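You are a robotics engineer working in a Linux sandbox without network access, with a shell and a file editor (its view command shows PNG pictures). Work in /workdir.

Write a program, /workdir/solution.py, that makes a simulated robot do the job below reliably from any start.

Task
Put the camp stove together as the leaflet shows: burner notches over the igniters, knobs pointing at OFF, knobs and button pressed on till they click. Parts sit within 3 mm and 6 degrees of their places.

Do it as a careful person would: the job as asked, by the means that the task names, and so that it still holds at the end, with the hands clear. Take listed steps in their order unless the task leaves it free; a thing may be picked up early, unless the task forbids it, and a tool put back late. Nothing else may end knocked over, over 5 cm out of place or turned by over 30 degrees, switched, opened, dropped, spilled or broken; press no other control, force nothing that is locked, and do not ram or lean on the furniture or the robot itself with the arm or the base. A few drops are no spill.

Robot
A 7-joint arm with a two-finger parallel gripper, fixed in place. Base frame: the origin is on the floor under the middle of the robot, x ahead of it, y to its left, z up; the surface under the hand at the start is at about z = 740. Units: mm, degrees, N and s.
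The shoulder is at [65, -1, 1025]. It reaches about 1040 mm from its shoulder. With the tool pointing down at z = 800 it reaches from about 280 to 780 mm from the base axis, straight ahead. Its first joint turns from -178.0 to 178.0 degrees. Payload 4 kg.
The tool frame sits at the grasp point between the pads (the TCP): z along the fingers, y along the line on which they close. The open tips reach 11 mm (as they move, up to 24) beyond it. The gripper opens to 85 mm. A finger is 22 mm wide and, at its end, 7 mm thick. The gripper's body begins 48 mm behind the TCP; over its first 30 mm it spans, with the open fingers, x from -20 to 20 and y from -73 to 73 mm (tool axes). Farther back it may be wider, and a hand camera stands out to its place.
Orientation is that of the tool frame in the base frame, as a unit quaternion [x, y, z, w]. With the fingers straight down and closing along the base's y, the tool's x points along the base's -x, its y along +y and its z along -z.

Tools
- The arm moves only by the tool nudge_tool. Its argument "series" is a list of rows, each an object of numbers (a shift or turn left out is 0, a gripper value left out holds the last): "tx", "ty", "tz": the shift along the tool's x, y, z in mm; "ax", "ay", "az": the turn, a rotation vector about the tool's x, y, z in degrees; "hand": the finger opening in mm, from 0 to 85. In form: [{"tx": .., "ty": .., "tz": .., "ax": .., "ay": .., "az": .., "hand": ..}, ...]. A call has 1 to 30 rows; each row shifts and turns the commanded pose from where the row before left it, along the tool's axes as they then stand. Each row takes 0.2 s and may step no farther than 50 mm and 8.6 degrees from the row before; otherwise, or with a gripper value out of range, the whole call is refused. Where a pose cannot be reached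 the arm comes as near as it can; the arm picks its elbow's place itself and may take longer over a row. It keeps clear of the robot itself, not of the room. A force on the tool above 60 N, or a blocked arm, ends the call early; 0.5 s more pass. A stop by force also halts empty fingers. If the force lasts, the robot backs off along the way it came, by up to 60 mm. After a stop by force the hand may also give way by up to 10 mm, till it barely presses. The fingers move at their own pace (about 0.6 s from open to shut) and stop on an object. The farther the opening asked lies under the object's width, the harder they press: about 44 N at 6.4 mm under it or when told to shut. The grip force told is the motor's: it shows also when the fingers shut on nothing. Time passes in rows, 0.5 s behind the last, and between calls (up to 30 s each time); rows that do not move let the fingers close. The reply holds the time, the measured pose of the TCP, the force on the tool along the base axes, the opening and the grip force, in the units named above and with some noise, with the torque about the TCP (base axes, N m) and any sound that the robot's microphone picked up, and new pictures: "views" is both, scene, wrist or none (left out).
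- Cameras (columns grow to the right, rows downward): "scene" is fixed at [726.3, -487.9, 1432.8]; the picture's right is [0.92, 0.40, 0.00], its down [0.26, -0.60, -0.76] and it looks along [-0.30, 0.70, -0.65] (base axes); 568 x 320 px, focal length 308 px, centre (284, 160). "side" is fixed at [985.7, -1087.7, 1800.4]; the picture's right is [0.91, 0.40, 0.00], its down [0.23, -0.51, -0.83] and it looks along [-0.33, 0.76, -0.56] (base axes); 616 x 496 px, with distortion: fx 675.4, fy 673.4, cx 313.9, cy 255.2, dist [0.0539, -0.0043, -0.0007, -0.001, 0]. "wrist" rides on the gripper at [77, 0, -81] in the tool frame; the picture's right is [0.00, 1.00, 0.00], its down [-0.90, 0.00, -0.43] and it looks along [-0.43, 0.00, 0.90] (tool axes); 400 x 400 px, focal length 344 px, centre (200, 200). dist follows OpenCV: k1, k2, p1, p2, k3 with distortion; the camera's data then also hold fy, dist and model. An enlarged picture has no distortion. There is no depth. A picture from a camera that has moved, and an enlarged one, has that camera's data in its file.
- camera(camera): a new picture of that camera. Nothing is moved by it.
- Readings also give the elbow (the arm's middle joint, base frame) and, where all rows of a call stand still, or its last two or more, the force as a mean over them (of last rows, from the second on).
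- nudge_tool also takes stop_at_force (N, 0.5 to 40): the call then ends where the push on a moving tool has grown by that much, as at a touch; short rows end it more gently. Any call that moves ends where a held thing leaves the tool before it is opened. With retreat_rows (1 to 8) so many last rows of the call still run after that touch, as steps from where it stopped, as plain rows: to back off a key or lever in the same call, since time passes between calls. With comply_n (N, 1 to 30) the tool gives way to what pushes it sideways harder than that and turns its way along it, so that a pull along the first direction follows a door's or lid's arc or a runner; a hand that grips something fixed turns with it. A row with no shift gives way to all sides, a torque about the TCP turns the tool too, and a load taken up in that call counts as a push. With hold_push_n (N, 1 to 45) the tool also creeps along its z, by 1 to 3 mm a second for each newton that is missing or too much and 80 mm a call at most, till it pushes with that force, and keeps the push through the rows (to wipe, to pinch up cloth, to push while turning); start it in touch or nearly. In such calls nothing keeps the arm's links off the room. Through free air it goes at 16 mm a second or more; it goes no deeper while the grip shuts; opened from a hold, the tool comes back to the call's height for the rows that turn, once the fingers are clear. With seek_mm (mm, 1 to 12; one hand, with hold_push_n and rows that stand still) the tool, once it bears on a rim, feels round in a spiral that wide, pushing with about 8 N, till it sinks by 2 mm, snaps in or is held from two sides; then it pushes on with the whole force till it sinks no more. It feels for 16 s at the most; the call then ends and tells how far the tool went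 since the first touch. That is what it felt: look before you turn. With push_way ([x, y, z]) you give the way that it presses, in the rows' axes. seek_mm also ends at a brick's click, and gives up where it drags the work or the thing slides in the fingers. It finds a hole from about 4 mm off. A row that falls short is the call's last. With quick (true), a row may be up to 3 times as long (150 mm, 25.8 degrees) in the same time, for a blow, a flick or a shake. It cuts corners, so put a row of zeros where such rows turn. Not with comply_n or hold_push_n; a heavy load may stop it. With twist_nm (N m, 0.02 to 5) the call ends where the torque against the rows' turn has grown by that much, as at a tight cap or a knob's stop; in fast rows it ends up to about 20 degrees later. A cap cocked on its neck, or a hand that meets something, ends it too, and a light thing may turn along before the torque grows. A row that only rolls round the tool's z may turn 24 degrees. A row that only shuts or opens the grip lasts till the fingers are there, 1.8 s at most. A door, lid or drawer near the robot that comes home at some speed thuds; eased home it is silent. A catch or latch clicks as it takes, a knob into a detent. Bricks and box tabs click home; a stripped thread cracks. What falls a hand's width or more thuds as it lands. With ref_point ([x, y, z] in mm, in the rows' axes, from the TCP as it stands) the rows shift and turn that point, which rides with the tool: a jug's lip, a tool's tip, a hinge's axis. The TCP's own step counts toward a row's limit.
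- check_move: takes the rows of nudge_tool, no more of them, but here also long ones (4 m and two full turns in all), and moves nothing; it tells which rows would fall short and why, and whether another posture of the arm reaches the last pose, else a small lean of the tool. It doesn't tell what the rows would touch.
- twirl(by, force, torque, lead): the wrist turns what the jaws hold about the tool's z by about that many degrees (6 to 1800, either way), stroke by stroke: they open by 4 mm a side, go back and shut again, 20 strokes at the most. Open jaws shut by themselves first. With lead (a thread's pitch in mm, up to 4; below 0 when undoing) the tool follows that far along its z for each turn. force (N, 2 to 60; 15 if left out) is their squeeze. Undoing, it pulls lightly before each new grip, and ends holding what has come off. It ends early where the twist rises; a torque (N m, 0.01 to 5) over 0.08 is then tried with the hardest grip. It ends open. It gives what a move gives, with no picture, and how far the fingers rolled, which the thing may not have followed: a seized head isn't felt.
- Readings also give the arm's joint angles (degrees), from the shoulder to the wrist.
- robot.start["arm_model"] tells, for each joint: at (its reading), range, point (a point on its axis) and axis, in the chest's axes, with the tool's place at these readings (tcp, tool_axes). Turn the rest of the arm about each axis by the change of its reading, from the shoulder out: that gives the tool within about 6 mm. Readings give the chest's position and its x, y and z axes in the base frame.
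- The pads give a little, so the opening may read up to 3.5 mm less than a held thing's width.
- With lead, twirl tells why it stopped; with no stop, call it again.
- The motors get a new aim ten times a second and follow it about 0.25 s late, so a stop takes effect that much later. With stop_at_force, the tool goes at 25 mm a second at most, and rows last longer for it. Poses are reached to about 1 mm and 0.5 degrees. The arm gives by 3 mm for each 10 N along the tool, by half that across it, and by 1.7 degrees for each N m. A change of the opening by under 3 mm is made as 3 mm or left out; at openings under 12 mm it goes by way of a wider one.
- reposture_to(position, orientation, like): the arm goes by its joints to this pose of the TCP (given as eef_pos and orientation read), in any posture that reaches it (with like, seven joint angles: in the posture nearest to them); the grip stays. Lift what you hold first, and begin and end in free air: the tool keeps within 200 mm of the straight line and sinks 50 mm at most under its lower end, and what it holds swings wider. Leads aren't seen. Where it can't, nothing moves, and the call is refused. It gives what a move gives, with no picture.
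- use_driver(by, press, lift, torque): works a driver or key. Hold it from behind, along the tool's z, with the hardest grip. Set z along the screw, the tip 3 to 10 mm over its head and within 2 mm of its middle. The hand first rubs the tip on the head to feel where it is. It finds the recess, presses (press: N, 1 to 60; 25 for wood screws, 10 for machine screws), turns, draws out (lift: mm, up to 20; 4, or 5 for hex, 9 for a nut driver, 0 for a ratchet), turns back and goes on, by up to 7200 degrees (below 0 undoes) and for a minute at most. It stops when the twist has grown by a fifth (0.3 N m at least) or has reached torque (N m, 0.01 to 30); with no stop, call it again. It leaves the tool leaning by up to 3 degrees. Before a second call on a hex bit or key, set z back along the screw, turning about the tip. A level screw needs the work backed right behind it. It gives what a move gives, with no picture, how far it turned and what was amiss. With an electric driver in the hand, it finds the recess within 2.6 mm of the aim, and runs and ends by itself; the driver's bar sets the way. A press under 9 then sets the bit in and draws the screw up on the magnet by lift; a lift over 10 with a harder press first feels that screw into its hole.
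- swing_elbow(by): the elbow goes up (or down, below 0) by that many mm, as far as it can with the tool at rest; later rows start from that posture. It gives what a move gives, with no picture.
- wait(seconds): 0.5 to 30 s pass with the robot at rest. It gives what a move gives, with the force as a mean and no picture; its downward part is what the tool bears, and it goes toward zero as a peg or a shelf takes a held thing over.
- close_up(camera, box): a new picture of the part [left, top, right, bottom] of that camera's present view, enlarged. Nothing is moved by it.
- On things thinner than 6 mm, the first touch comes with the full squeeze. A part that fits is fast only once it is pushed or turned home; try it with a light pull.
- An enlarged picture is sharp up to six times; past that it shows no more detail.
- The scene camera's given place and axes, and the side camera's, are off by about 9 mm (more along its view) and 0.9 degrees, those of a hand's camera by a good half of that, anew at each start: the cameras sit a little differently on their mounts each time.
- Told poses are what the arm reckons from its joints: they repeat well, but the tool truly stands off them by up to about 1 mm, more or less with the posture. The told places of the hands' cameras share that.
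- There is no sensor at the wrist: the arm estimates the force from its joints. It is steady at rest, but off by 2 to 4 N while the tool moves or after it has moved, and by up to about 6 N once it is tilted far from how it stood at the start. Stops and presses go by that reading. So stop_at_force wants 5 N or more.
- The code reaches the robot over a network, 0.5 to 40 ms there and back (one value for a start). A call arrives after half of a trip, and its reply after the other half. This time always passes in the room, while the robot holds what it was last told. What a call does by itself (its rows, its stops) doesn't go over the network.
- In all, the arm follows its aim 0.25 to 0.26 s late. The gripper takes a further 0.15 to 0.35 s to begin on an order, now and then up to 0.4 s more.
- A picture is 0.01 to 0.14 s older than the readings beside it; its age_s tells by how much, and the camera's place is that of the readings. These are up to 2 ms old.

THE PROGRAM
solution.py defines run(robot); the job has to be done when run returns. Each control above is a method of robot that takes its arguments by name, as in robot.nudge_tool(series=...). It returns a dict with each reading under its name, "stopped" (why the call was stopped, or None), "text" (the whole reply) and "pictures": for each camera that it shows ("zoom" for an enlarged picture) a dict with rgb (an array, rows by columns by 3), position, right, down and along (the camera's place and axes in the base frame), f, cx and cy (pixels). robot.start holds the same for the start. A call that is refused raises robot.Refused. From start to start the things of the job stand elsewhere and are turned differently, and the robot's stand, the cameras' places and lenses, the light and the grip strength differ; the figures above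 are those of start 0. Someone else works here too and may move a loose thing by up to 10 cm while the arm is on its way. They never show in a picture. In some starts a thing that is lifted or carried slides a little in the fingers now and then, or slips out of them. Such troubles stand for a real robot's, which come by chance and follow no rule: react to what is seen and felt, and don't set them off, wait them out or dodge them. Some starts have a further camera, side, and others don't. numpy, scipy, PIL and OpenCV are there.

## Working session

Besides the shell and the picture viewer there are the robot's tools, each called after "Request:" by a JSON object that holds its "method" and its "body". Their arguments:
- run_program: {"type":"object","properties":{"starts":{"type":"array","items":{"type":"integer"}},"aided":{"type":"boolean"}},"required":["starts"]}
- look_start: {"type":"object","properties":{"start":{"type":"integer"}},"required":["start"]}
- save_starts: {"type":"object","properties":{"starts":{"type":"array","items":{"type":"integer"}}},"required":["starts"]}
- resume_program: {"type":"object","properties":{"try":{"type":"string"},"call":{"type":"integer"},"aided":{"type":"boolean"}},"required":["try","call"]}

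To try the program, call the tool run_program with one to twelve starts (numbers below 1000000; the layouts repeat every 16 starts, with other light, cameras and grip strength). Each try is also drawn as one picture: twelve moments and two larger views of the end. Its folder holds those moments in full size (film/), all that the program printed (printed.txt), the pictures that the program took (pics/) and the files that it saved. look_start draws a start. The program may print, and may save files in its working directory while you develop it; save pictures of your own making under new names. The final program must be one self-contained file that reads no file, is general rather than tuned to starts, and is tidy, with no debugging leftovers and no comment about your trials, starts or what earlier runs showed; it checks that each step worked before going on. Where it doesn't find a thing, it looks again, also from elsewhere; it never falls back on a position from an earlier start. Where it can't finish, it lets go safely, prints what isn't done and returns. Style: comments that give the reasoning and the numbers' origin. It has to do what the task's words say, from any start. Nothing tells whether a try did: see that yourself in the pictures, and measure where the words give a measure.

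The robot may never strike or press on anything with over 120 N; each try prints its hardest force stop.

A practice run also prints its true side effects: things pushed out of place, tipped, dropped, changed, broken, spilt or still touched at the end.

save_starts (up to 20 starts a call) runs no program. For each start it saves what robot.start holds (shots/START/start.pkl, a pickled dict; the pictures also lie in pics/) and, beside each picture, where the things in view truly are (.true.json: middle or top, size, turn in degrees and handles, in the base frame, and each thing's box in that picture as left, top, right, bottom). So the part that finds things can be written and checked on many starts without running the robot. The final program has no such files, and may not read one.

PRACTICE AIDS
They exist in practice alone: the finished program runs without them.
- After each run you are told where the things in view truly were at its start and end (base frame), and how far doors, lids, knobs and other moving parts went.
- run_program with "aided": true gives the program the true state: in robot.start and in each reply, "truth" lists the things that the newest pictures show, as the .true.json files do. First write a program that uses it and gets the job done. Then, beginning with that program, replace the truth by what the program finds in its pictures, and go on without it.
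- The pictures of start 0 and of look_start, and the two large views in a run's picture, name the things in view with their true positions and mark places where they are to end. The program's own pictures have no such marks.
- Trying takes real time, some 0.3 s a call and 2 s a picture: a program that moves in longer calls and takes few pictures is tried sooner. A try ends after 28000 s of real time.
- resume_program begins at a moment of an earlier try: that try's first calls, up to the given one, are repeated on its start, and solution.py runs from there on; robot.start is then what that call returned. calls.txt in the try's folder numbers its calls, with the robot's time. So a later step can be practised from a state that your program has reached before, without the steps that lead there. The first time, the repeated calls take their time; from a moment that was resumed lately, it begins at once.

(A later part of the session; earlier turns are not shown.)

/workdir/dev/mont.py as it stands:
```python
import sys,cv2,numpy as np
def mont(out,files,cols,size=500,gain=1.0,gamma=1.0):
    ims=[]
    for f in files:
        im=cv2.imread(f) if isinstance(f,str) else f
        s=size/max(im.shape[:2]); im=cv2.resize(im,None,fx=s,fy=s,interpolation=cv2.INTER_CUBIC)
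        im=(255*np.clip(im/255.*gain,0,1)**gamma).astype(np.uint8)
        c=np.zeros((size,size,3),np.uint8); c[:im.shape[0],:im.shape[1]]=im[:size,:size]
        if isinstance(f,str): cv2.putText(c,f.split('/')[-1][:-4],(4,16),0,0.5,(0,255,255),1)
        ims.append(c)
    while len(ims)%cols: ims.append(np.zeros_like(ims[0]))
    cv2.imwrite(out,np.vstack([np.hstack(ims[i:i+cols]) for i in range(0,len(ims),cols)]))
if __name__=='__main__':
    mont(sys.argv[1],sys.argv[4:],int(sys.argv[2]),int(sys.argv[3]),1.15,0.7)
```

View /tmp/a.png

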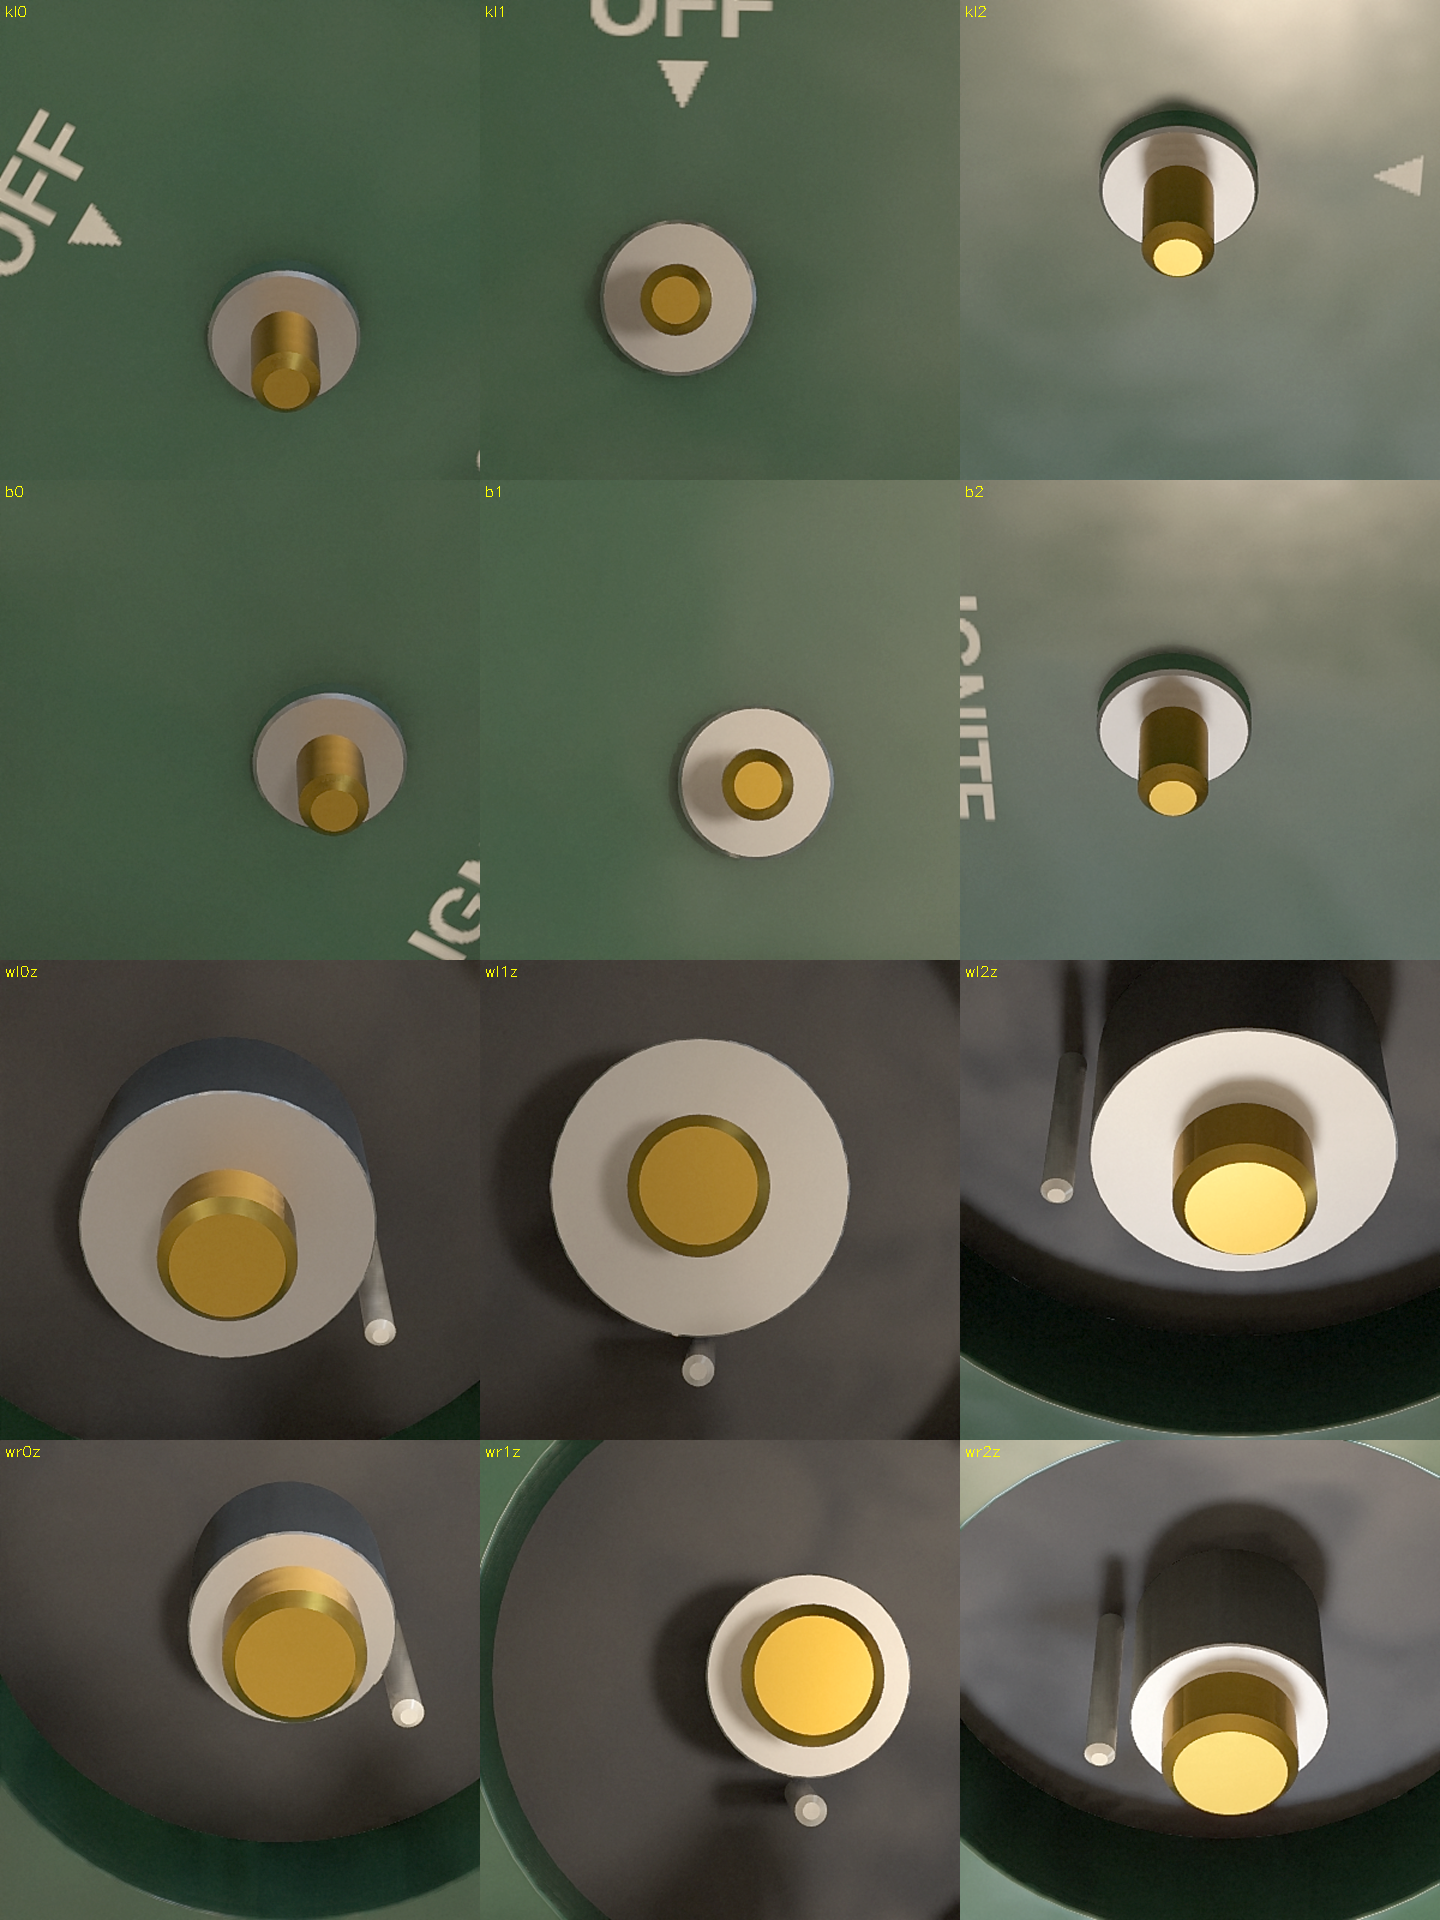

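View /tmp/b.png

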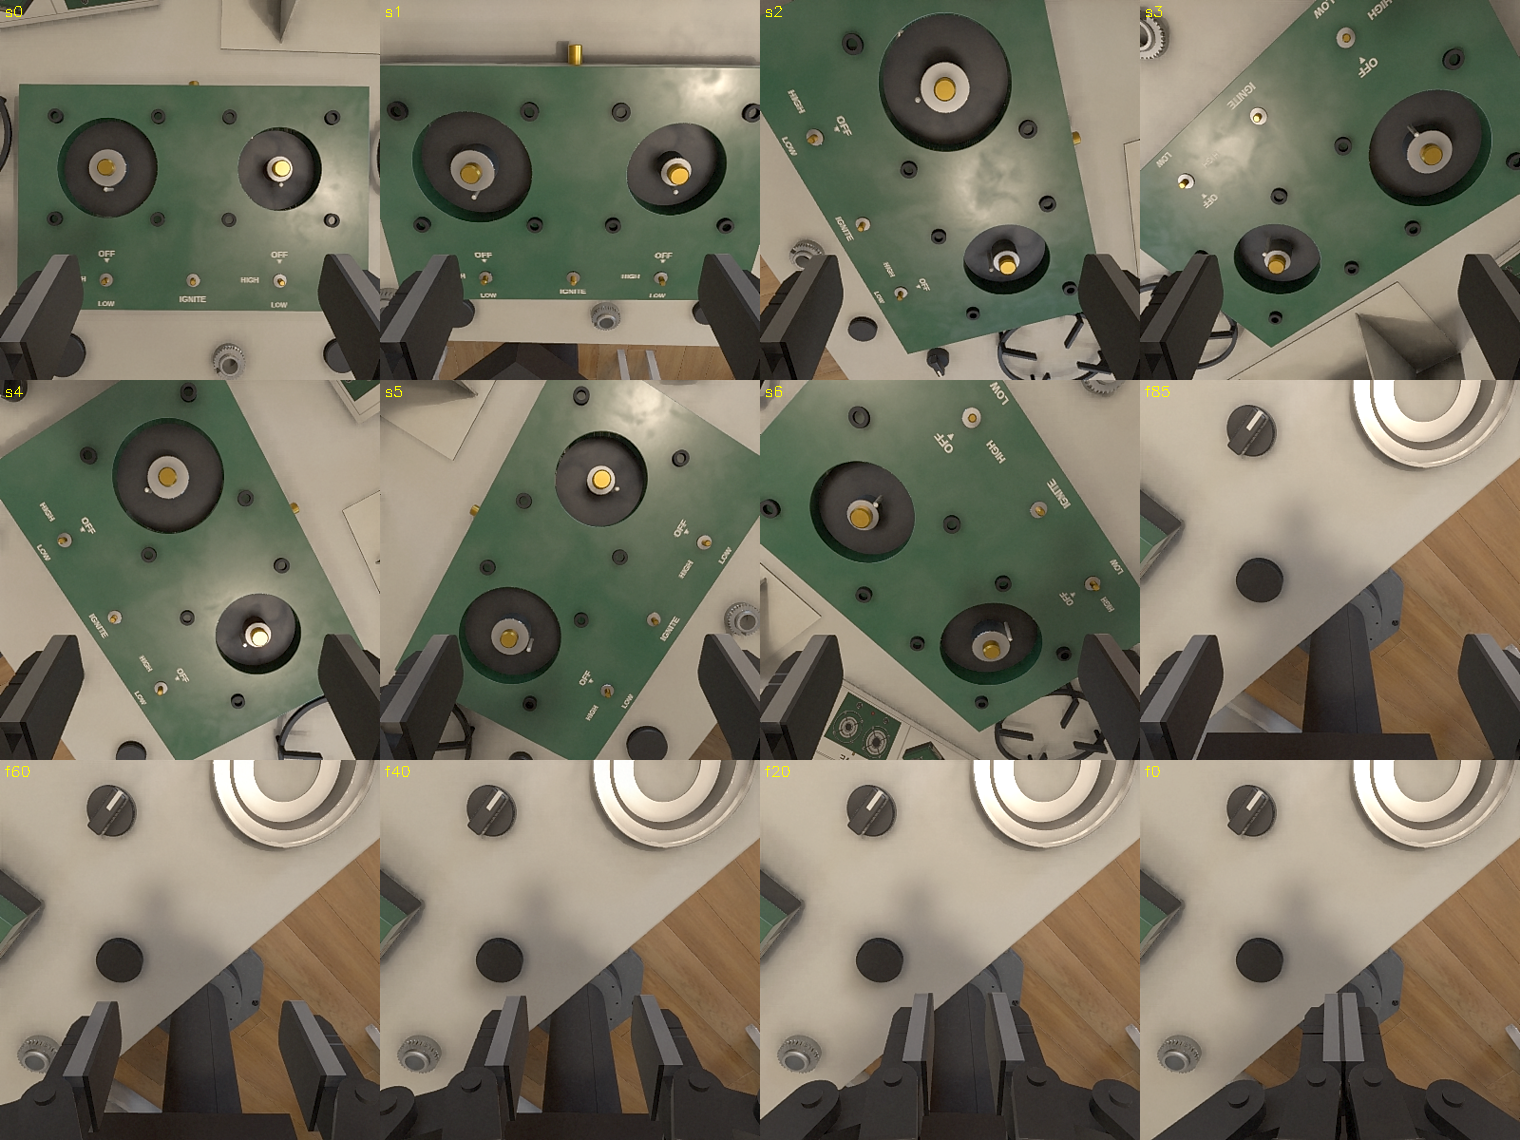

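```bash
cd /workdir; cat > dev/off.py <<'EOF'
import numpy as np, cv2, pickle, glob, sys
from scipy.spatial.transform import Rotation as Rot
from scipy.optimize import least_squares
from scipy.ndimage import map_coordinates
def load(f): 
    p=pickle.load(open(f,'rb')); p['name']=f.split('/')[-1][:-4]
    p['img']=cv2.GaussianBlur(np.sqrt(p['rgb'].astype(np.float32)/255),(0,0),0.8)
    p['C']=np.column_stack([p['right'],p['down'],p['along']]); 
    u,s,vt=np.linalg.svd(p['C']); p['C']=u@vt
    return p
def cam(p,cal):
    return p['position']+p['C']@cal[:3], p['C']@Rot.from_rotvec(np.radians(cal[3:6])).as_matrix()
def proj(p,cal,P):
    o,C=cam(p,cal); d=(P-o)@C
    return d[:,:2]/d[:,2:]*p['f']*(1+(cal[6] if len(cal)>6 else 0))+[p['cx']-0.5,p['cy']-0.5]
def Rz(a): return Rot.from_euler('z',a,degrees=True).as_matrix()
def ortho(p,cal,o,yaw,z,xr,yr,res):
    xs=np.arange(xr[0],xr[1],res); ys=np.arange(yr[1],yr[0],-res)
    X,Y=np.meshgrid(xs,ys); P=np.stack([X,Y,0*X],-1).reshape(-1,3)@Rz(yaw).T+[o[0],o[1],z]
    uv=proj(p,cal,P).astype(np.float32).reshape(*X.shape,2)
    return cv2.remap(p['rgb'],uv[...,0],uv[...,1],cv2.INTER_CUBIC)
def find_edges(p,uv,n,w):
    s=np.arange(-w-1,w+1.01,0.5)
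    g=(uv[:,None]+s[None,:,None]*n[:,None]).astype(np.float32)
    pr=cv2.remap(p['img'],g[...,0],g[...,1],cv2.INTER_CUBIC,borderMode=cv2.BORDER_REPLICATE)
    d=np.linalg.norm(pr[:,2:]-pr[:,:-2],axis=2); s=s[1:-1]
    pk=(d[:,1:-1]>=d[:,:-2])&(d[:,1:-1]>d[:,2:])
    sc=np.where(pk,np.minimum(d[:,1:-1],0.04)*np.exp(-0.5*(s[1:-1]/(0.7*w))**2),0)
    k=sc.argmax(1)+1; i=np.arange(len(k))
    a,b,c=d[i,k-1],d[i,k],d[i,k+1]
    off=s[k]+0.25*(a-c)/np.minimum(a-2*b+c,-1e-9)
    ok=(sc.max(1)>0)&(b>0.008)&(uv.min(1)>3)&(uv.max(1)<396)
    return off,ok,b
EOF
python3 -c "
import sys; sys.path.insert(0,'dev')
from off import *
p=load('runs/004_start0/s0.pkl')
im=ortho(p,np.zeros(6),(468,401),-43,803,(-225,225),(-160,160),1/3.)
im=im[:,:,::-1].copy()
for x in range(-200,201,50): cv2.line(im,((x+225)*3,0),((x+225)*3,2000),(0,255,255),1); cv2.putText(im,str(x),((x+225)*3+2,12),0,0.4,(0,0,255))
for y in range(-150,151,50): cv2.line(im,(0,(160-y)*3),(2000,(160-y)*3),(0,255,255),1); cv2.putText(im,str(y),(2,(160-y)*3-2),0,0.4,(0,0,255))
cv2.imwrite('/tmp/a.png',im)
"
```

```text
(no output)
```

View /tmp/a.png

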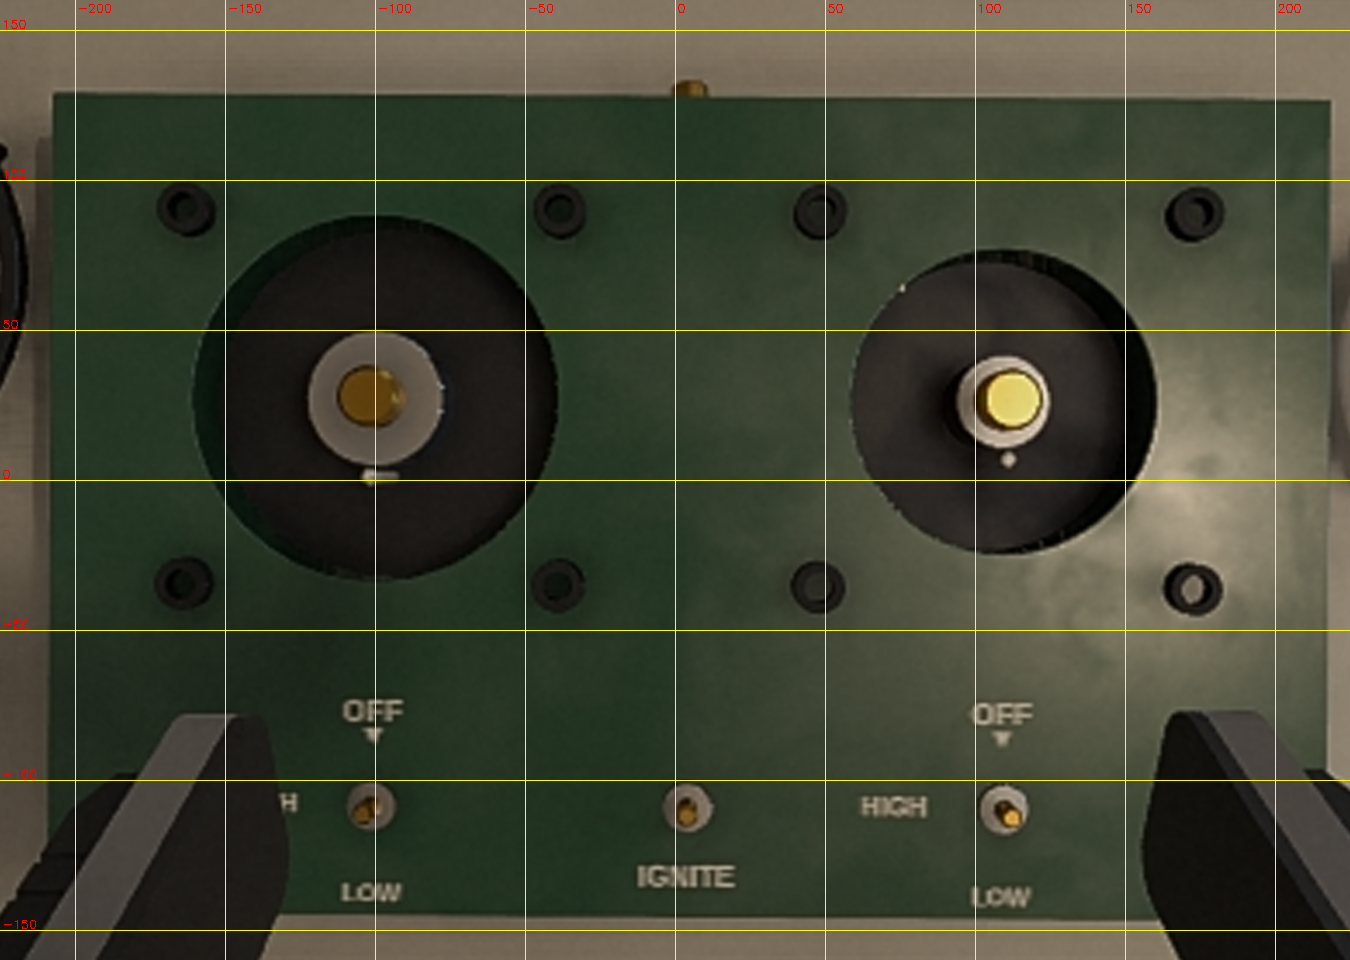

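```bash
cd /workdir; cat > dev/ba.py <<'EOF'
from off import *
def circ(c,r,z,n=48):
    a=np.arange(n)*2*np.pi/n
    return np.stack([c[0]+r*np.cos(a),c[1]+r*np.sin(a),z+0*a],1),np.stack([-np.sin(a),np.cos(a),0*a],1)
def seg(a,b,n=20):
    a=np.array(a,float);b=np.array(b,float);t=(np.arange(n)+.5)/n
    return a+t[:,None]*(b-a),np.tile((b-a)/np.linalg.norm(b-a),(n,1))
def build(model,g):
    L=model(g); P=np.vstack([l[0] for l in L]); T=np.vstack([l[1] for l in L])
    mode=np.concatenate([np.full(len(l[0]),l[2]) for l in L])
    R=Rz(g['yaw'])
    return P@R.T+[g['x'],g['y'],740],T@R.T,mode
CK=['c0','c1','c2','c3','c4','c5','cf']
def fit(model,g,free,pics,wmm,its=3,wmin=1.5,per_view=0,draw=None):
    g=dict(g)
    for it in range(its):
        P,T,mode=build(model,g); cal=np.array([g[k] for k in CK]); obs=[]
        for p in pics:
            uv=proj(p,cal,P); t=proj(p,cal,P+0.1*T)-uv; n=np.stack([t[:,1],-t[:,0]],1); n/=np.linalg.norm(n,axis=1,keepdims=True)
            o,C=cam(p,cal); dep=(P-o)@C[:,2]; sc=p['f']/np.median(dep)
            out=np.stack([T[:,1],-T[:,0],0*T[:,0]],1); v=o-P; v/=np.linalg.norm(v,axis=1,keepdims=True); fc=(out*v).sum(1)
            vis=(mode==0)|((mode==1)&(fc>0.05))|((mode==2)&(fc<-0.05))|((mode==3)&(fc>-0.5))
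            off,ok,b=find_edges(p,uv,n,max(wmin,wmm*sc)); ok&=vis
            obs.append((np.where(ok)[0],(uv+off[:,None]*n)[ok],n[ok],uv,vis))
        def res(x):
            h=dict(g); h.update(zip(free,x)); P,_,_=build(model,h); cal=np.array([h[k] for k in CK])
            r=[]
            for j,(p,(i,q,n,_,_)) in enumerate(zip(pics,obs)):
                r.append(((proj(p,cal,P[i]+ (x[len(free)+3*grp[j]:len(free)+3*grp[j]+3] if per_view else 0))-q)*n).sum(1))
            if per_view: r.append(x[len(free):]/per_view)
            return np.concatenate(r)
        keys=sorted({tuple(p['p']) for p in pics}); grp=[keys.index(tuple(p['p'])) for p in pics]
        x0=[g[k] for k in free]+([0]*3*len(keys) if per_view else [])
        s=least_squares(res,x0,loss='cauchy',f_scale=max(0.4,wmm*0.6),max_nfev=12,x_scale='jac')
        g.update(zip(free,s.x))
    print('n',len(s.fun),'med',np.median(abs(s.fun)).round(3),{k:round(float(g[k]),2 if k!='cf' else 4) for k in free})
    if per_view: print('view sd',s.x[len(free):].reshape(-1,3).std(0).round(2))
    if draw is not None:
        for p,o in zip(pics,obs):
            im=cv2.resize(p['rgb'][:,:,::-1],None,fx=2,fy=2,interpolation=cv2.INTER_CUBIC)
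            for u in o[3][o[4]]:
                if abs(u).max()<1000: cv2.circle(im,(int((u[0]*2+.5)*16),int((u[1]*2+.5)*16)),24,(0,0,255),-1,cv2.LINE_AA,4)
            draw[p['name']]=im
    return g
EOF
cat > dev/ba_stove.py <<'EOF'
from ba import *
from mont import mont
d='../runs/004_start0/'
lo=[load(f) for f in sorted(glob.glob(d+'s?.pkl'))]
mid=[load(f) for f in sorted(glob.glob(d+'s?_??.pkl')+glob.glob(d+'w??.pkl'))]
hi=[load(f) for f in sorted(glob.glob(d+'w??z.pkl')+glob.glob(d+'k??.pkl')+glob.glob(d+'b?.pkl'))]
g=dict(x=466,y=393,yaw=-43.3,zt=62,bx=103,by=35,so=61,sr=8,si=4.7,sz=68,wl=60,ws=50,pl=22,ps=15,pz=70,jr=8.5,jz=83,jr2=10,jz2=81.5,ky=-100,kx=103,kr=7.6,kz=65,tr=2.3,tz=77,tr2=3.5,tz2=75.8,hw=210,hd=135,il=26,is_=19.5,iz=75,ir=2,**{k:0 for k in CK})
def model(g,lvl):
    L=[]
    for sx,w,p,ig in ((-1,'wl','pl','il'),(1,'ws','ps','is_')):
        c=(sx*g['bx'],g['by'])
        L+=[(*circ(c,g[w],g['zt'],80),0),(*circ(c,g[p],g['pz']),0)]
        if lvl: L+=[(*circ(c,g['jr'],g['jz']),0),(*circ(c,g['jr2'],g['jz2']),3),(*circ((c[0],c[1]-g[ig]),g['ir'],g['iz'],16),0)]
        for a in (-1,1):
            for b in (-1,1):
                s=(c[0]+a*g['so'],c[1]+b*g['so'])
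                L+=[(*circ(s,g['sr'],g['sz'],24),0)]
                if lvl: L+=[(*circ(s,g['si'],g['sz'],16),0)]
    for x in (-1,0,1):
        c=(x*g['kx'],g['ky'])
        L+=[(*circ(c,g['kr'],g['kz']),0)]
        if lvl>1: L+=[(*circ(c,g['tr'],g['tz'],24),0),(*circ(c,g['tr2'],g['tz2'],24),3)]
    w,h,z=g['hw'],g['hd'],g['zt']
    L+=[(*seg((-w,-h,z),(w,-h,z),40),0),(*seg((w,-h,z),(w,h,z)),0),(*seg((w,h,z),(-w,h,z),40),0),(*seg((-w,h,z),(-w,-h,z)),0)]
    return L
base=['x','y','yaw','zt']+CK[:6]
m0=lambda g:model(g,0); m1=lambda g:model(g,1); m2=lambda g:model(g,2)
g=fit(m0,g,base,lo,8,4)
g=fit(m0,g,base+['bx','by','so','sz','wl','ws','pz','ky','kx','kz'],lo,4,4)
g=fit(m0,g,base+['bx','by','so','sz','wl','ws','pz','ky','kx','kz','sr','pl','ps','hw','hd'],lo+mid,2,3)
dr={}
g=fit(m2,g,[k for k in g if k!='cf'],mid+hi,1.2,3,per_view=0.3)
g=fit(m2,g,[k for k in g if k!='cf'],mid+hi,0.5,3,per_view=0.3,draw=dr)
g2=fit(m2,g,[k for k in g],mid+hi,0.5,2,per_view=0.3)
pickle.dump(g,open('g_stove.pkl','wb'))
mont('/tmp/a.png',[dr[k] for k in ('kl2','wl2z','wr0z','wl0','s3_00','s1_01')],3,600)
EOF
cd dev; time python3 ba_stove.py
```

```text
n 4701 med 0.466 {'x': 461.94, 'y': 395.15, 'yaw': -43.73, 'zt': 67.81, 'c0': -2.44, 'c1': -0.16, 'c2': 0.38, 'c3': 0.12, 'c4': -0.31, 'c5': 0.47}
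n 4678 med 0.319 {'x': 461.66, 'y': 394.96, 'yaw': -43.69, 'zt': 69.1, 'c0': -2.75, 'c1': 1.49, 'c2': -0.87, 'c3': 0.28, 'c4': -0.29, 'c5': 0.38, 'bx': 103.01, 'by': 35.11, 'so': 60.85, 'sz': 69.52, 'wl': 60.03, 'ws': 49.99, 'pz': 69.64, 'ky': -98.11, 'kx': 103.05, 'kz': 71.35}
n 11251 med 0.328 {'x': 461.7, 'y': 394.93, 'yaw': -43.6, 'zt': 67.99, 'c0': -3.41, 'c1': 0.13, 'c2': 1.05, 'c3': 0.15, 'c4': -0.17, 'c5': 0.31, 'bx': 102.88, 'by': 35.04, 'so': 60.73, 'sz': 68.61, 'wl': 60.0, 'ws': 50.02, 'pz': 68.16, 'ky': -97.79, 'kx': 102.79, 'kz': 71.08, 'sr': 8.48, 'pl': 21.96, 'ps': 14.95, 'hw': 209.6, 'hd': 134.67}
n 13021 med 0.349 {'x': 461.78, 'y': 394.78, 'yaw': -43.56, 'zt': 67.97, 'bx': 103.11, 'by': 35.14, 'so': 60.91, 'sr': 8.59, 'si': 4.64, 'sz': 68.74, 'wl': 60.16, 'ws': 50.15, 'pl': 21.97, 'ps': 14.89, 'pz': 68.0, 'jr': 8.34, 'jz': 79.55, 'jr2': 9.63, 'jz2': 80.8, 'ky': -98.04, 'kx': 103.09, 'kr': 7.83, 'kz': 71.06, 'tr': 2.39, 'tz': 77.11, 'tr2': 3.58, 'tz2': 76.13, 'hw': 210.11, 'hd': 134.98, 'il': 26.04, 'is_': 19.0, 'iz': 75.29, 'ir': 2.26, 'c0': -3.37, 'c1': -0.39, 'c2': 0.35, 'c3': 0.07, 'c4': -0.19, 'c5': 0.25}
view sd [0.7  0.49 1.17]
n 12442 med 0.294 {'x': 461.78, 'y': 394.73, 'yaw': -43.58, 'zt': 68.18, 'bx': 103.13, 'by': 35.14, 'so': 60.9, 'sr': 8.59, 'si': 4.59, 'sz': 69.05, 'wl': 60.18, 'ws': 50.15, 'pl': 21.98, 'ps': 14.88, 'pz': 68.25, 'jr': 8.25, 'jz': 79.46, 'jr2': 9.64, 'jz2': 80.99, 'ky': -98.06, 'kx': 103.12, 'kr': 7.83, 'kz': 71.27, 'tr': 2.44, 'tz': 77.85, 'tr2': 3.56, 'tz2': 76.83, 'hw': 210.31, 'hd': 135.0, 'il': 26.06, 'is_': 19.02, 'iz': 75.47, 'ir': 2.26, 'c0': -3.27, 'c1': -0.14, 'c2': 0.18, 'c3': 0.09, 'c4': -0.21, 'c5': 0.27}
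view sd [0.25 0.17 0.31]
n 12451 med 0.291 {'x': 461.83, 'y': 394.67, 'yaw': -43.58, 'zt': 67.78, 'bx': 103.03, 'by': 35.1, 'so': 60.85, 'sr': 8.58, 'si': 4.58, 'sz': 68.67, 'wl': 60.13, 'ws': 50.1, 'pl': 21.96, 'ps': 14.87, 'pz': 67.87, 'jr': 8.24, 'jz': 79.09, 'jr2': 9.63, 'jz2': 80.67, 'ky': -97.97, 'kx': 103.03, 'kr': 7.83, 'kz': 70.91, 'tr': 2.46, 'tz': 77.75, 'tr2': 3.58, 'tz2': 76.74, 'hw': 210.14, 'hd': 134.87, 'il': 26.03, 'is_': 18.99, 'iz': 75.09, 'ir': 2.26, 'c0': -3.2, 'c1': -0.29, 'c2': 0.38, 'c3': 0.08, 'c4': -0.22, 'c5': 0.27, 'cf': 0.0016}
view sd [0.2  0.17 0.2 ]
real	0m31.972s
user	0m49.338s
sys	0m0.519s
```

View /tmp/a.png

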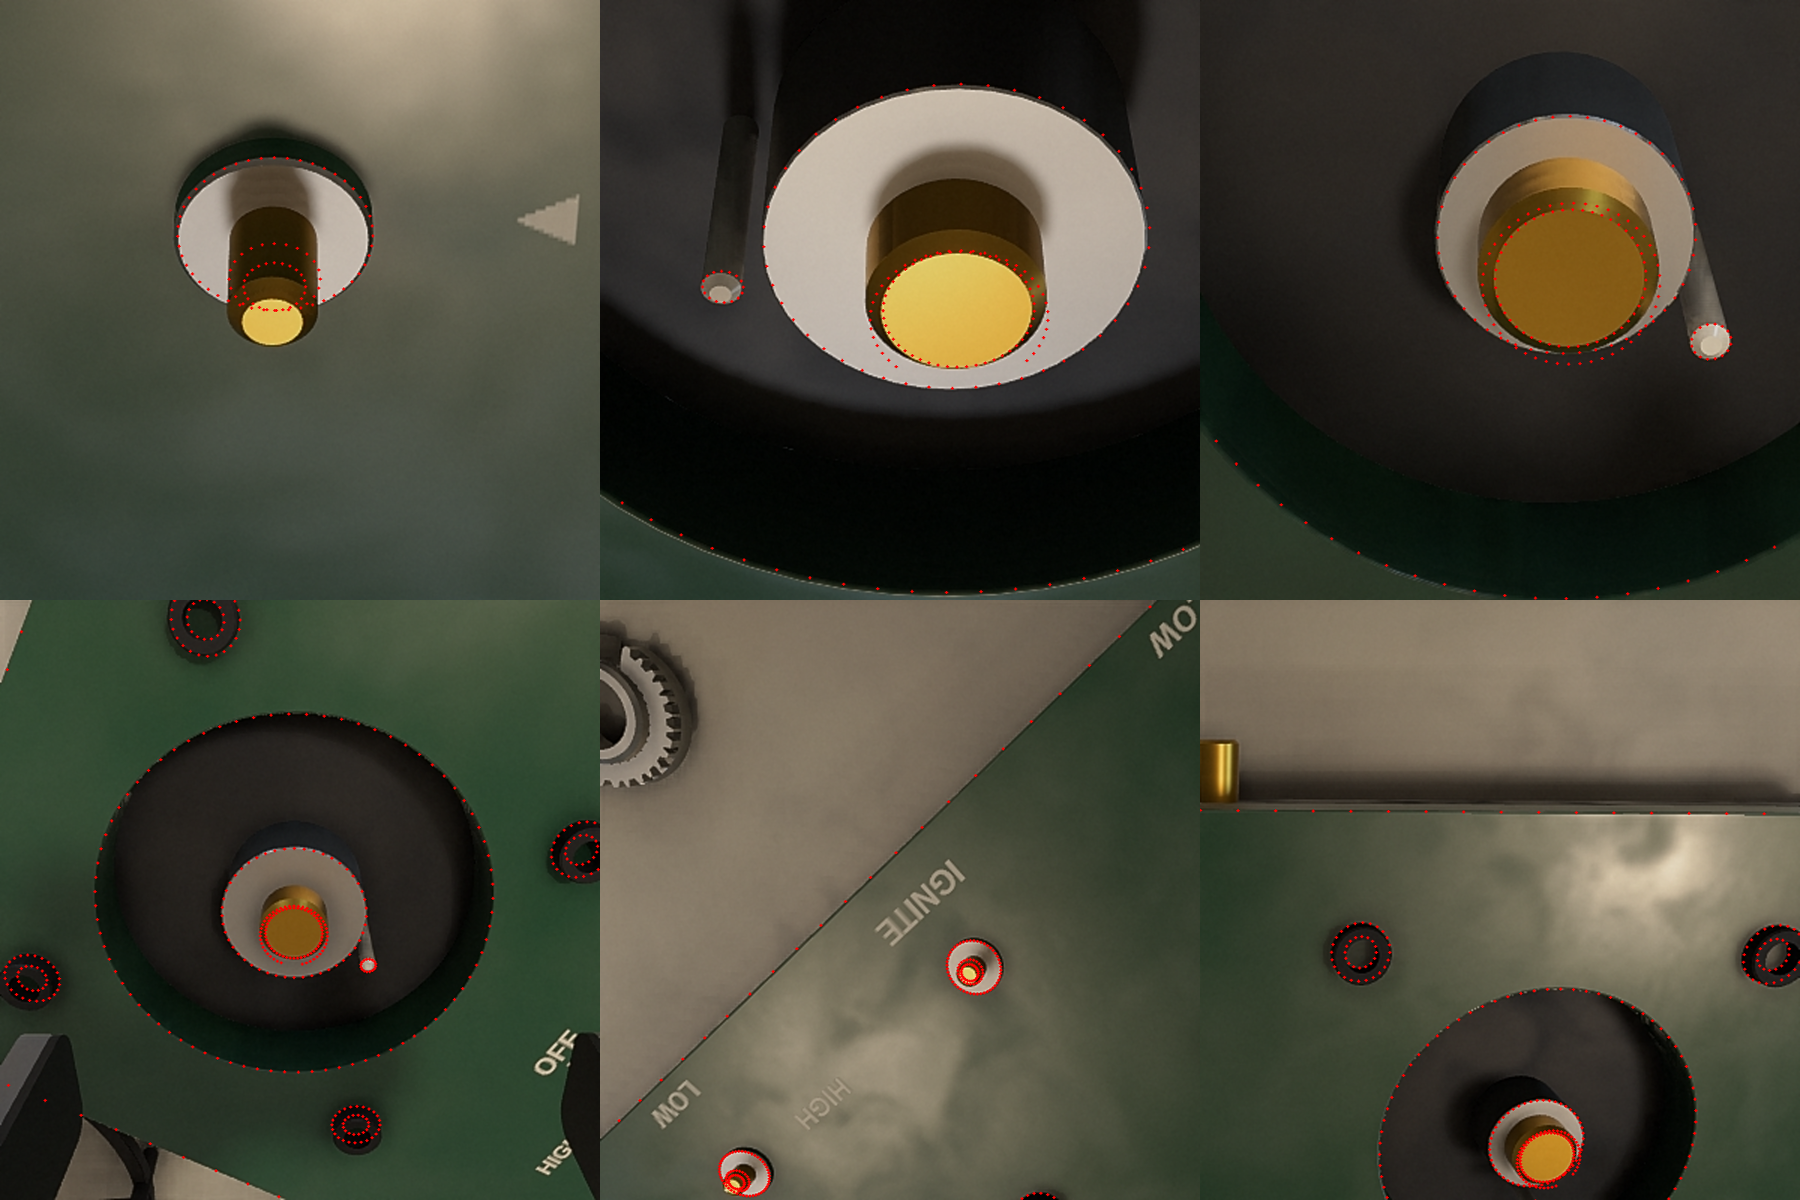

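```bash
cd /workdir/dev; python3 - <<'EOF'
s=open('ba_stove.py').read()
i=s.index("g=fit(m0,g,base,lo,8,4)")
s=s[:i]+'''g=pickle.load(open('g_stove.pkl','rb')); g.update(sz=74,tz=83,tz2=81.8,jz2=77.5,jr2=9.75,sr=8,iz=75)
dr={}
fr=[k for k in g if k not in('cf','bx','kx')]; g['bx']=g['kx']=103
g=fit(m2,g,fr,mid+hi,1.0,3,per_view=0.3)
g=fit(m2,g,fr,mid+hi,0.4,3,per_view=0.3,draw=dr)
g2=fit(m2,g,fr+['cf'],mid+hi,0.4,2,per_view=0.3)
pickle.dump(g,open('g_stove2.pkl','wb'))
mont('/tmp/a.png',[dr[k] for k in ('kl2','wl2z','wr0z','wl0','wr2','s1_01')],3,500)
'''
open('ba_stove2.py','w').write(s)
EOF
python3 ba_stove2.py | tail -4
```

```text
n 13154 med 0.236 {'x': 461.87, 'y': 394.61, 'yaw': -43.57, 'zt': 67.82, 'by': 35.09, 'so': 60.83, 'sr': 8.45, 'si': 4.74, 'sz': 74.82, 'wl': 60.11, 'ws': 50.09, 'pl': 21.97, 'ps': 14.92, 'pz': 67.78, 'jr': 8.24, 'jz': 79.14, 'jr2': 9.97, 'jz2': 77.22, 'ky': -97.95, 'kr': 7.84, 'kz': 70.9, 'tr': 2.31, 'tz': 81.36, 'tr2': 3.47, 'tz2': 80.08, 'hw': 210.06, 'hd': 134.86, 'il': 26.02, 'is_': 19.0, 'iz': 75.15, 'ir': 2.26, 'c0': -3.21, 'c1': -0.15, 'c2': 0.95, 'c3': 0.09, 'c4': -0.22, 'c5': 0.26}
view sd [0.46 0.32 0.73]
n 13131 med 0.244 {'x': 461.87, 'y': 394.8, 'yaw': -43.49, 'zt': 68.11, 'by': 35.08, 'so': 60.84, 'sr': 8.45, 'si': 4.74, 'sz': 75.1, 'wl': 60.11, 'ws': 50.09, 'pl': 21.97, 'ps': 14.91, 'pz': 68.11, 'jr': 8.24, 'jz': 79.44, 'jr2': 9.97, 'jz2': 77.53, 'ky': -97.98, 'kr': 7.87, 'kz': 71.13, 'tr': 2.33, 'tz': 81.71, 'tr2': 3.48, 'tz2': 80.4, 'hw': 210.05, 'hd': 134.85, 'il': 26.02, 'is_': 18.99, 'iz': 75.46, 'ir': 2.26, 'c0': -3.48, 'c1': -0.1, 'c2': 0.4, 'c3': 0.09, 'c4': -0.17, 'c5': 0.2, 'cf': 0.0007}
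view sd [0.23 0.18 0.23]
```

View /tmp/a.png

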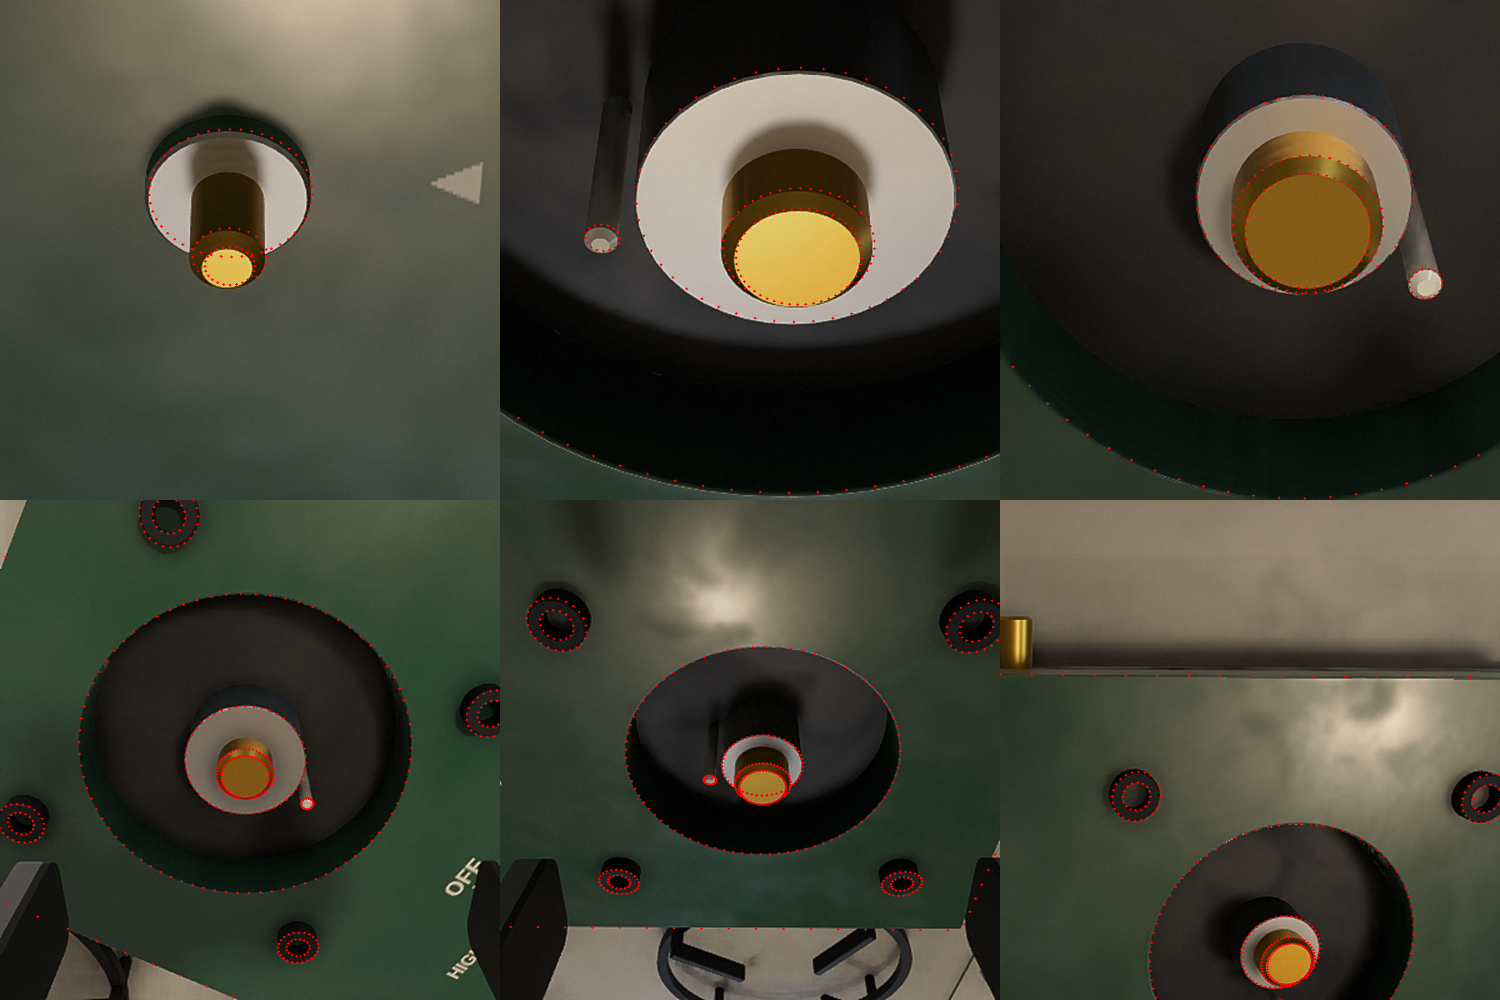

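```bash
cd /workdir/dev; cat > ba_parts.py <<'EOF'
from ba import *
from mont import mont
gs=pickle.load(open('g_stove2.pkl','rb')); cal={k:gs[k] for k in CK}
d='../runs/003_start0/'
def L(k): return [load(d+f'p{k}_{v}.pkl') for v in ('top','obl','low')]
outs=[]
def go(k,xy,yaw,circs,extra=None,eg={},w=(2,1,0.4),fy=False):
    g=dict(x=xy[0],y=xy[1],yaw=yaw,dz=0,**cal,**eg)
    for i,(r,z,m) in enumerate(circs): g[f'r{i}']=r; g[f'z{i}']=z
    def model(g):
        o=[(*circ((0,0),g[f'r{i}'],g[f'z{i}'],72),c[2]) for i,c in enumerate(circs)]+(extra(g) if extra else [])
        return [(a+[0,0,g['dz']],b,c) for a,b,c in o]
    pics=L(k); print('part',k)
    b=['x','y']+(['yaw'] if fy else [])
    so=sys.stdout; sys.stdout=None
    g=fit(model,g,b+['dz'],pics,w[0],3)
    g=fit(model,g,b+['dz'],pics,w[1],3,per_view=0.5)
    fr=b+[k for k in g if k[0] in 'rz' or k in eg]
    g=fit(model,g,fr,pics,w[1],3,per_view=0.3)
    sys.stdout=so
    dr={}; g=fit(model,g,fr,pics,w[2],3,per_view=0.3,draw=dr); print('  dz',round(g['dz'],2)); outs.extend([dr[f'p{k}_obl'],dr[f'p{k}_low']])
go(1,(-22,587),0,[(67.4,27,0),(64.6,27,0),(55.4,20.5,3),(50.9,2,2),(32.7,2,0),(67.4,18,1),(64.6,20.5,2)])
go(5,(629,-50),0,[(57.4,27,0),(54.6,27,0),(45.4,20.5,3),(40.9,2,2),(25.7,2,0),(57.4,18,1),(54.6,20.5,2)])
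go(2,(122,431),0,[(29,0,1),(21.7,18.5,0),(20.3,20,0),(10.6,20,0),(21.7,14,1),(10.6,0,2)])
go(6,(343,195),0,[(22,0,1),(14.7,18.5,0),(13.2,20,0),(10.6,20,0),(14.7,14,1),(10.6,0,2)])
go(3,(181,358),0,[(29.5,0,1),(29.5,9.5,3),(28,11,0)])
go(7,(461,94),0,[(22.5,0,1),(22.5,9.5,3),(21,11,0)])
go(11,(831,45),0,[(10,0,1),(10,16,3),(8.2,18,0)])
def knob(g):
    a,b,z=g['bl'],g['bw'],g['bz']; m0,m1,mw,mz=g['m0'],g['m1'],g['mw'],g['mz']
    return [(*seg((-a+2,-b,z),(a-2,-b,z)),0),(*seg((a-2,b,z),(-a+2,b,z)),0),(*seg((a,-b+2,z),(a,b-2,z),8),0),(*seg((-a,b-2,z),(-a,-b+2,z),8),0),
      (*seg((m0,-mw,mz),(m1,-mw,mz)),0),(*seg((m1,mw,mz),(m0,mw,mz)),0),(*seg((m0,mw,mz),(m0,-mw,mz),5),0),(*seg((m1,-mw,mz),(m1,mw,mz),5),0)]
ke=dict(bl=17.5,bw=5.5,bz=25.5,m0=3,m1=18,mw=1.5,mz=27)
go(9,(193,547),-177+90,[(18.5,0,1),(18.5,12,3),(17.3,13.5,3)],knob,ke,fy=True)
go(10,(596,88),-132+90,[(18.5,0,1),(18.5,12,3),(17.3,13.5,3)],knob,ke,fy=True)
mont('/tmp/a.png',outs,6,330,1.15,0.7)
EOF
python3 ba_parts.py
```

```text
part 1
n 1165 med 0.145 {'x': -21.6, 'y': 586.55, 'r0': 67.33, 'z0': 26.73, 'r1': 64.78, 'z1': 26.69, 'r2': 55.83, 'z2': 18.69, 'r3': 50.67, 'z3': 2.7, 'r4': 32.88, 'z4': 2.7, 'r5': 66.52, 'z5': 14.1, 'r6': 64.9, 'z6': 18.92}
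view sd [0.11 0.08 0.05]
  dz -1.5
part 5
n 1160 med 0.144 {'x': 628.38, 'y': -49.56, 'r0': 57.3, 'z0': 26.65, 'r1': 54.83, 'z1': 26.59, 'r2': 45.82, 'z2': 18.6, 'r3': 40.78, 'z3': 2.6, 'r4': 25.87, 'z4': 2.67, 'r5': 57.88, 'z5': 16.48, 'r6': 54.88, 'z6': 19.02}
view sd [0.08 0.1  0.09]
  dz -1.14
part 2
n 824 med 0.103 {'x': 122.21, 'y': 430.64, 'r0': 29.03, 'z0': -0.23, 'r1': 21.78, 'z1': 18.18, 'r2': 20.29, 'z2': 19.7, 'r3': 10.61, 'z3': 19.7, 'r4': 21.79, 'z4': 13.7, 'r5': 10.6, 'z5': 0.67}
view sd [0.05 0.2  0.16]
  dz -1.42
part 6
n 821 med 0.109 {'x': 342.06, 'y': 194.62, 'r0': 21.89, 'z0': -0.08, 'r1': 14.73, 'z1': 18.34, 'r2': 13.24, 'z2': 19.85, 'r3': 10.57, 'z3': 19.86, 'r4': 14.71, 'z4': 13.82, 'r5': 10.54, 'z5': 1.01}
view sd [0.17 0.11 0.45]
  dz -0.78
part 3
n 443 med 0.105 {'x': 181.11, 'y': 357.02, 'r0': 29.46, 'z0': 0.38, 'r1': 29.42, 'z1': 9.81, 'r2': 27.96, 'z2': 11.33}
view sd [0.21 0.06 0.16]
  dz -2.08
part 7
n 466 med 0.129 {'x': 460.62, 'y': 93.01, 'r0': 22.51, 'z0': -0.04, 'r1': 22.5, 'z1': 9.39, 'r2': 21.02, 'z2': 10.97}
view sd [0.15 0.14 0.07]
  dz -1.86
part 11
n 494 med 0.138 {'x': 830.5, 'y': 45.18, 'r0': 10.01, 'z0': 0.99, 'r1': 9.96, 'z1': 16.88, 'r2': 7.98, 'z2': 18.89}
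view sd [0.06 0.07 0.21]
  dz -2.63
part 9
n 492 med 1.132 {'x': 192.41, 'y': 546.75, 'yaw': -86.97, 'bl': 17.5, 'bw': 5.5, 'bz': 25.5, 'm0': 3.0, 'm1': 18.0, 'mw': 1.5, 'mz': 27.0, 'r0': 18.5, 'z0': 0.0, 'r1': 18.5, 'z1': 12.0, 'r2': 17.3, 'z2': 13.5}
view sd [0. 0. 0.]
  dz 1.84
part 10
n 530 med 0.924 {'x': 595.74, 'y': 88.47, 'yaw': -41.51, 'bl': 17.64, 'bw': 5.48, 'bz': 25.23, 'm0': 3.15, 'm1': 18.15, 'mw': 1.5, 'mz': 26.62, 'r0': 18.72, 'z0': 0.03, 'r1': 18.41, 'z1': 11.43, 'r2': 17.38, 'z2': 13.33}
view sd [0. 0. 0.]
  dz 1.32
```

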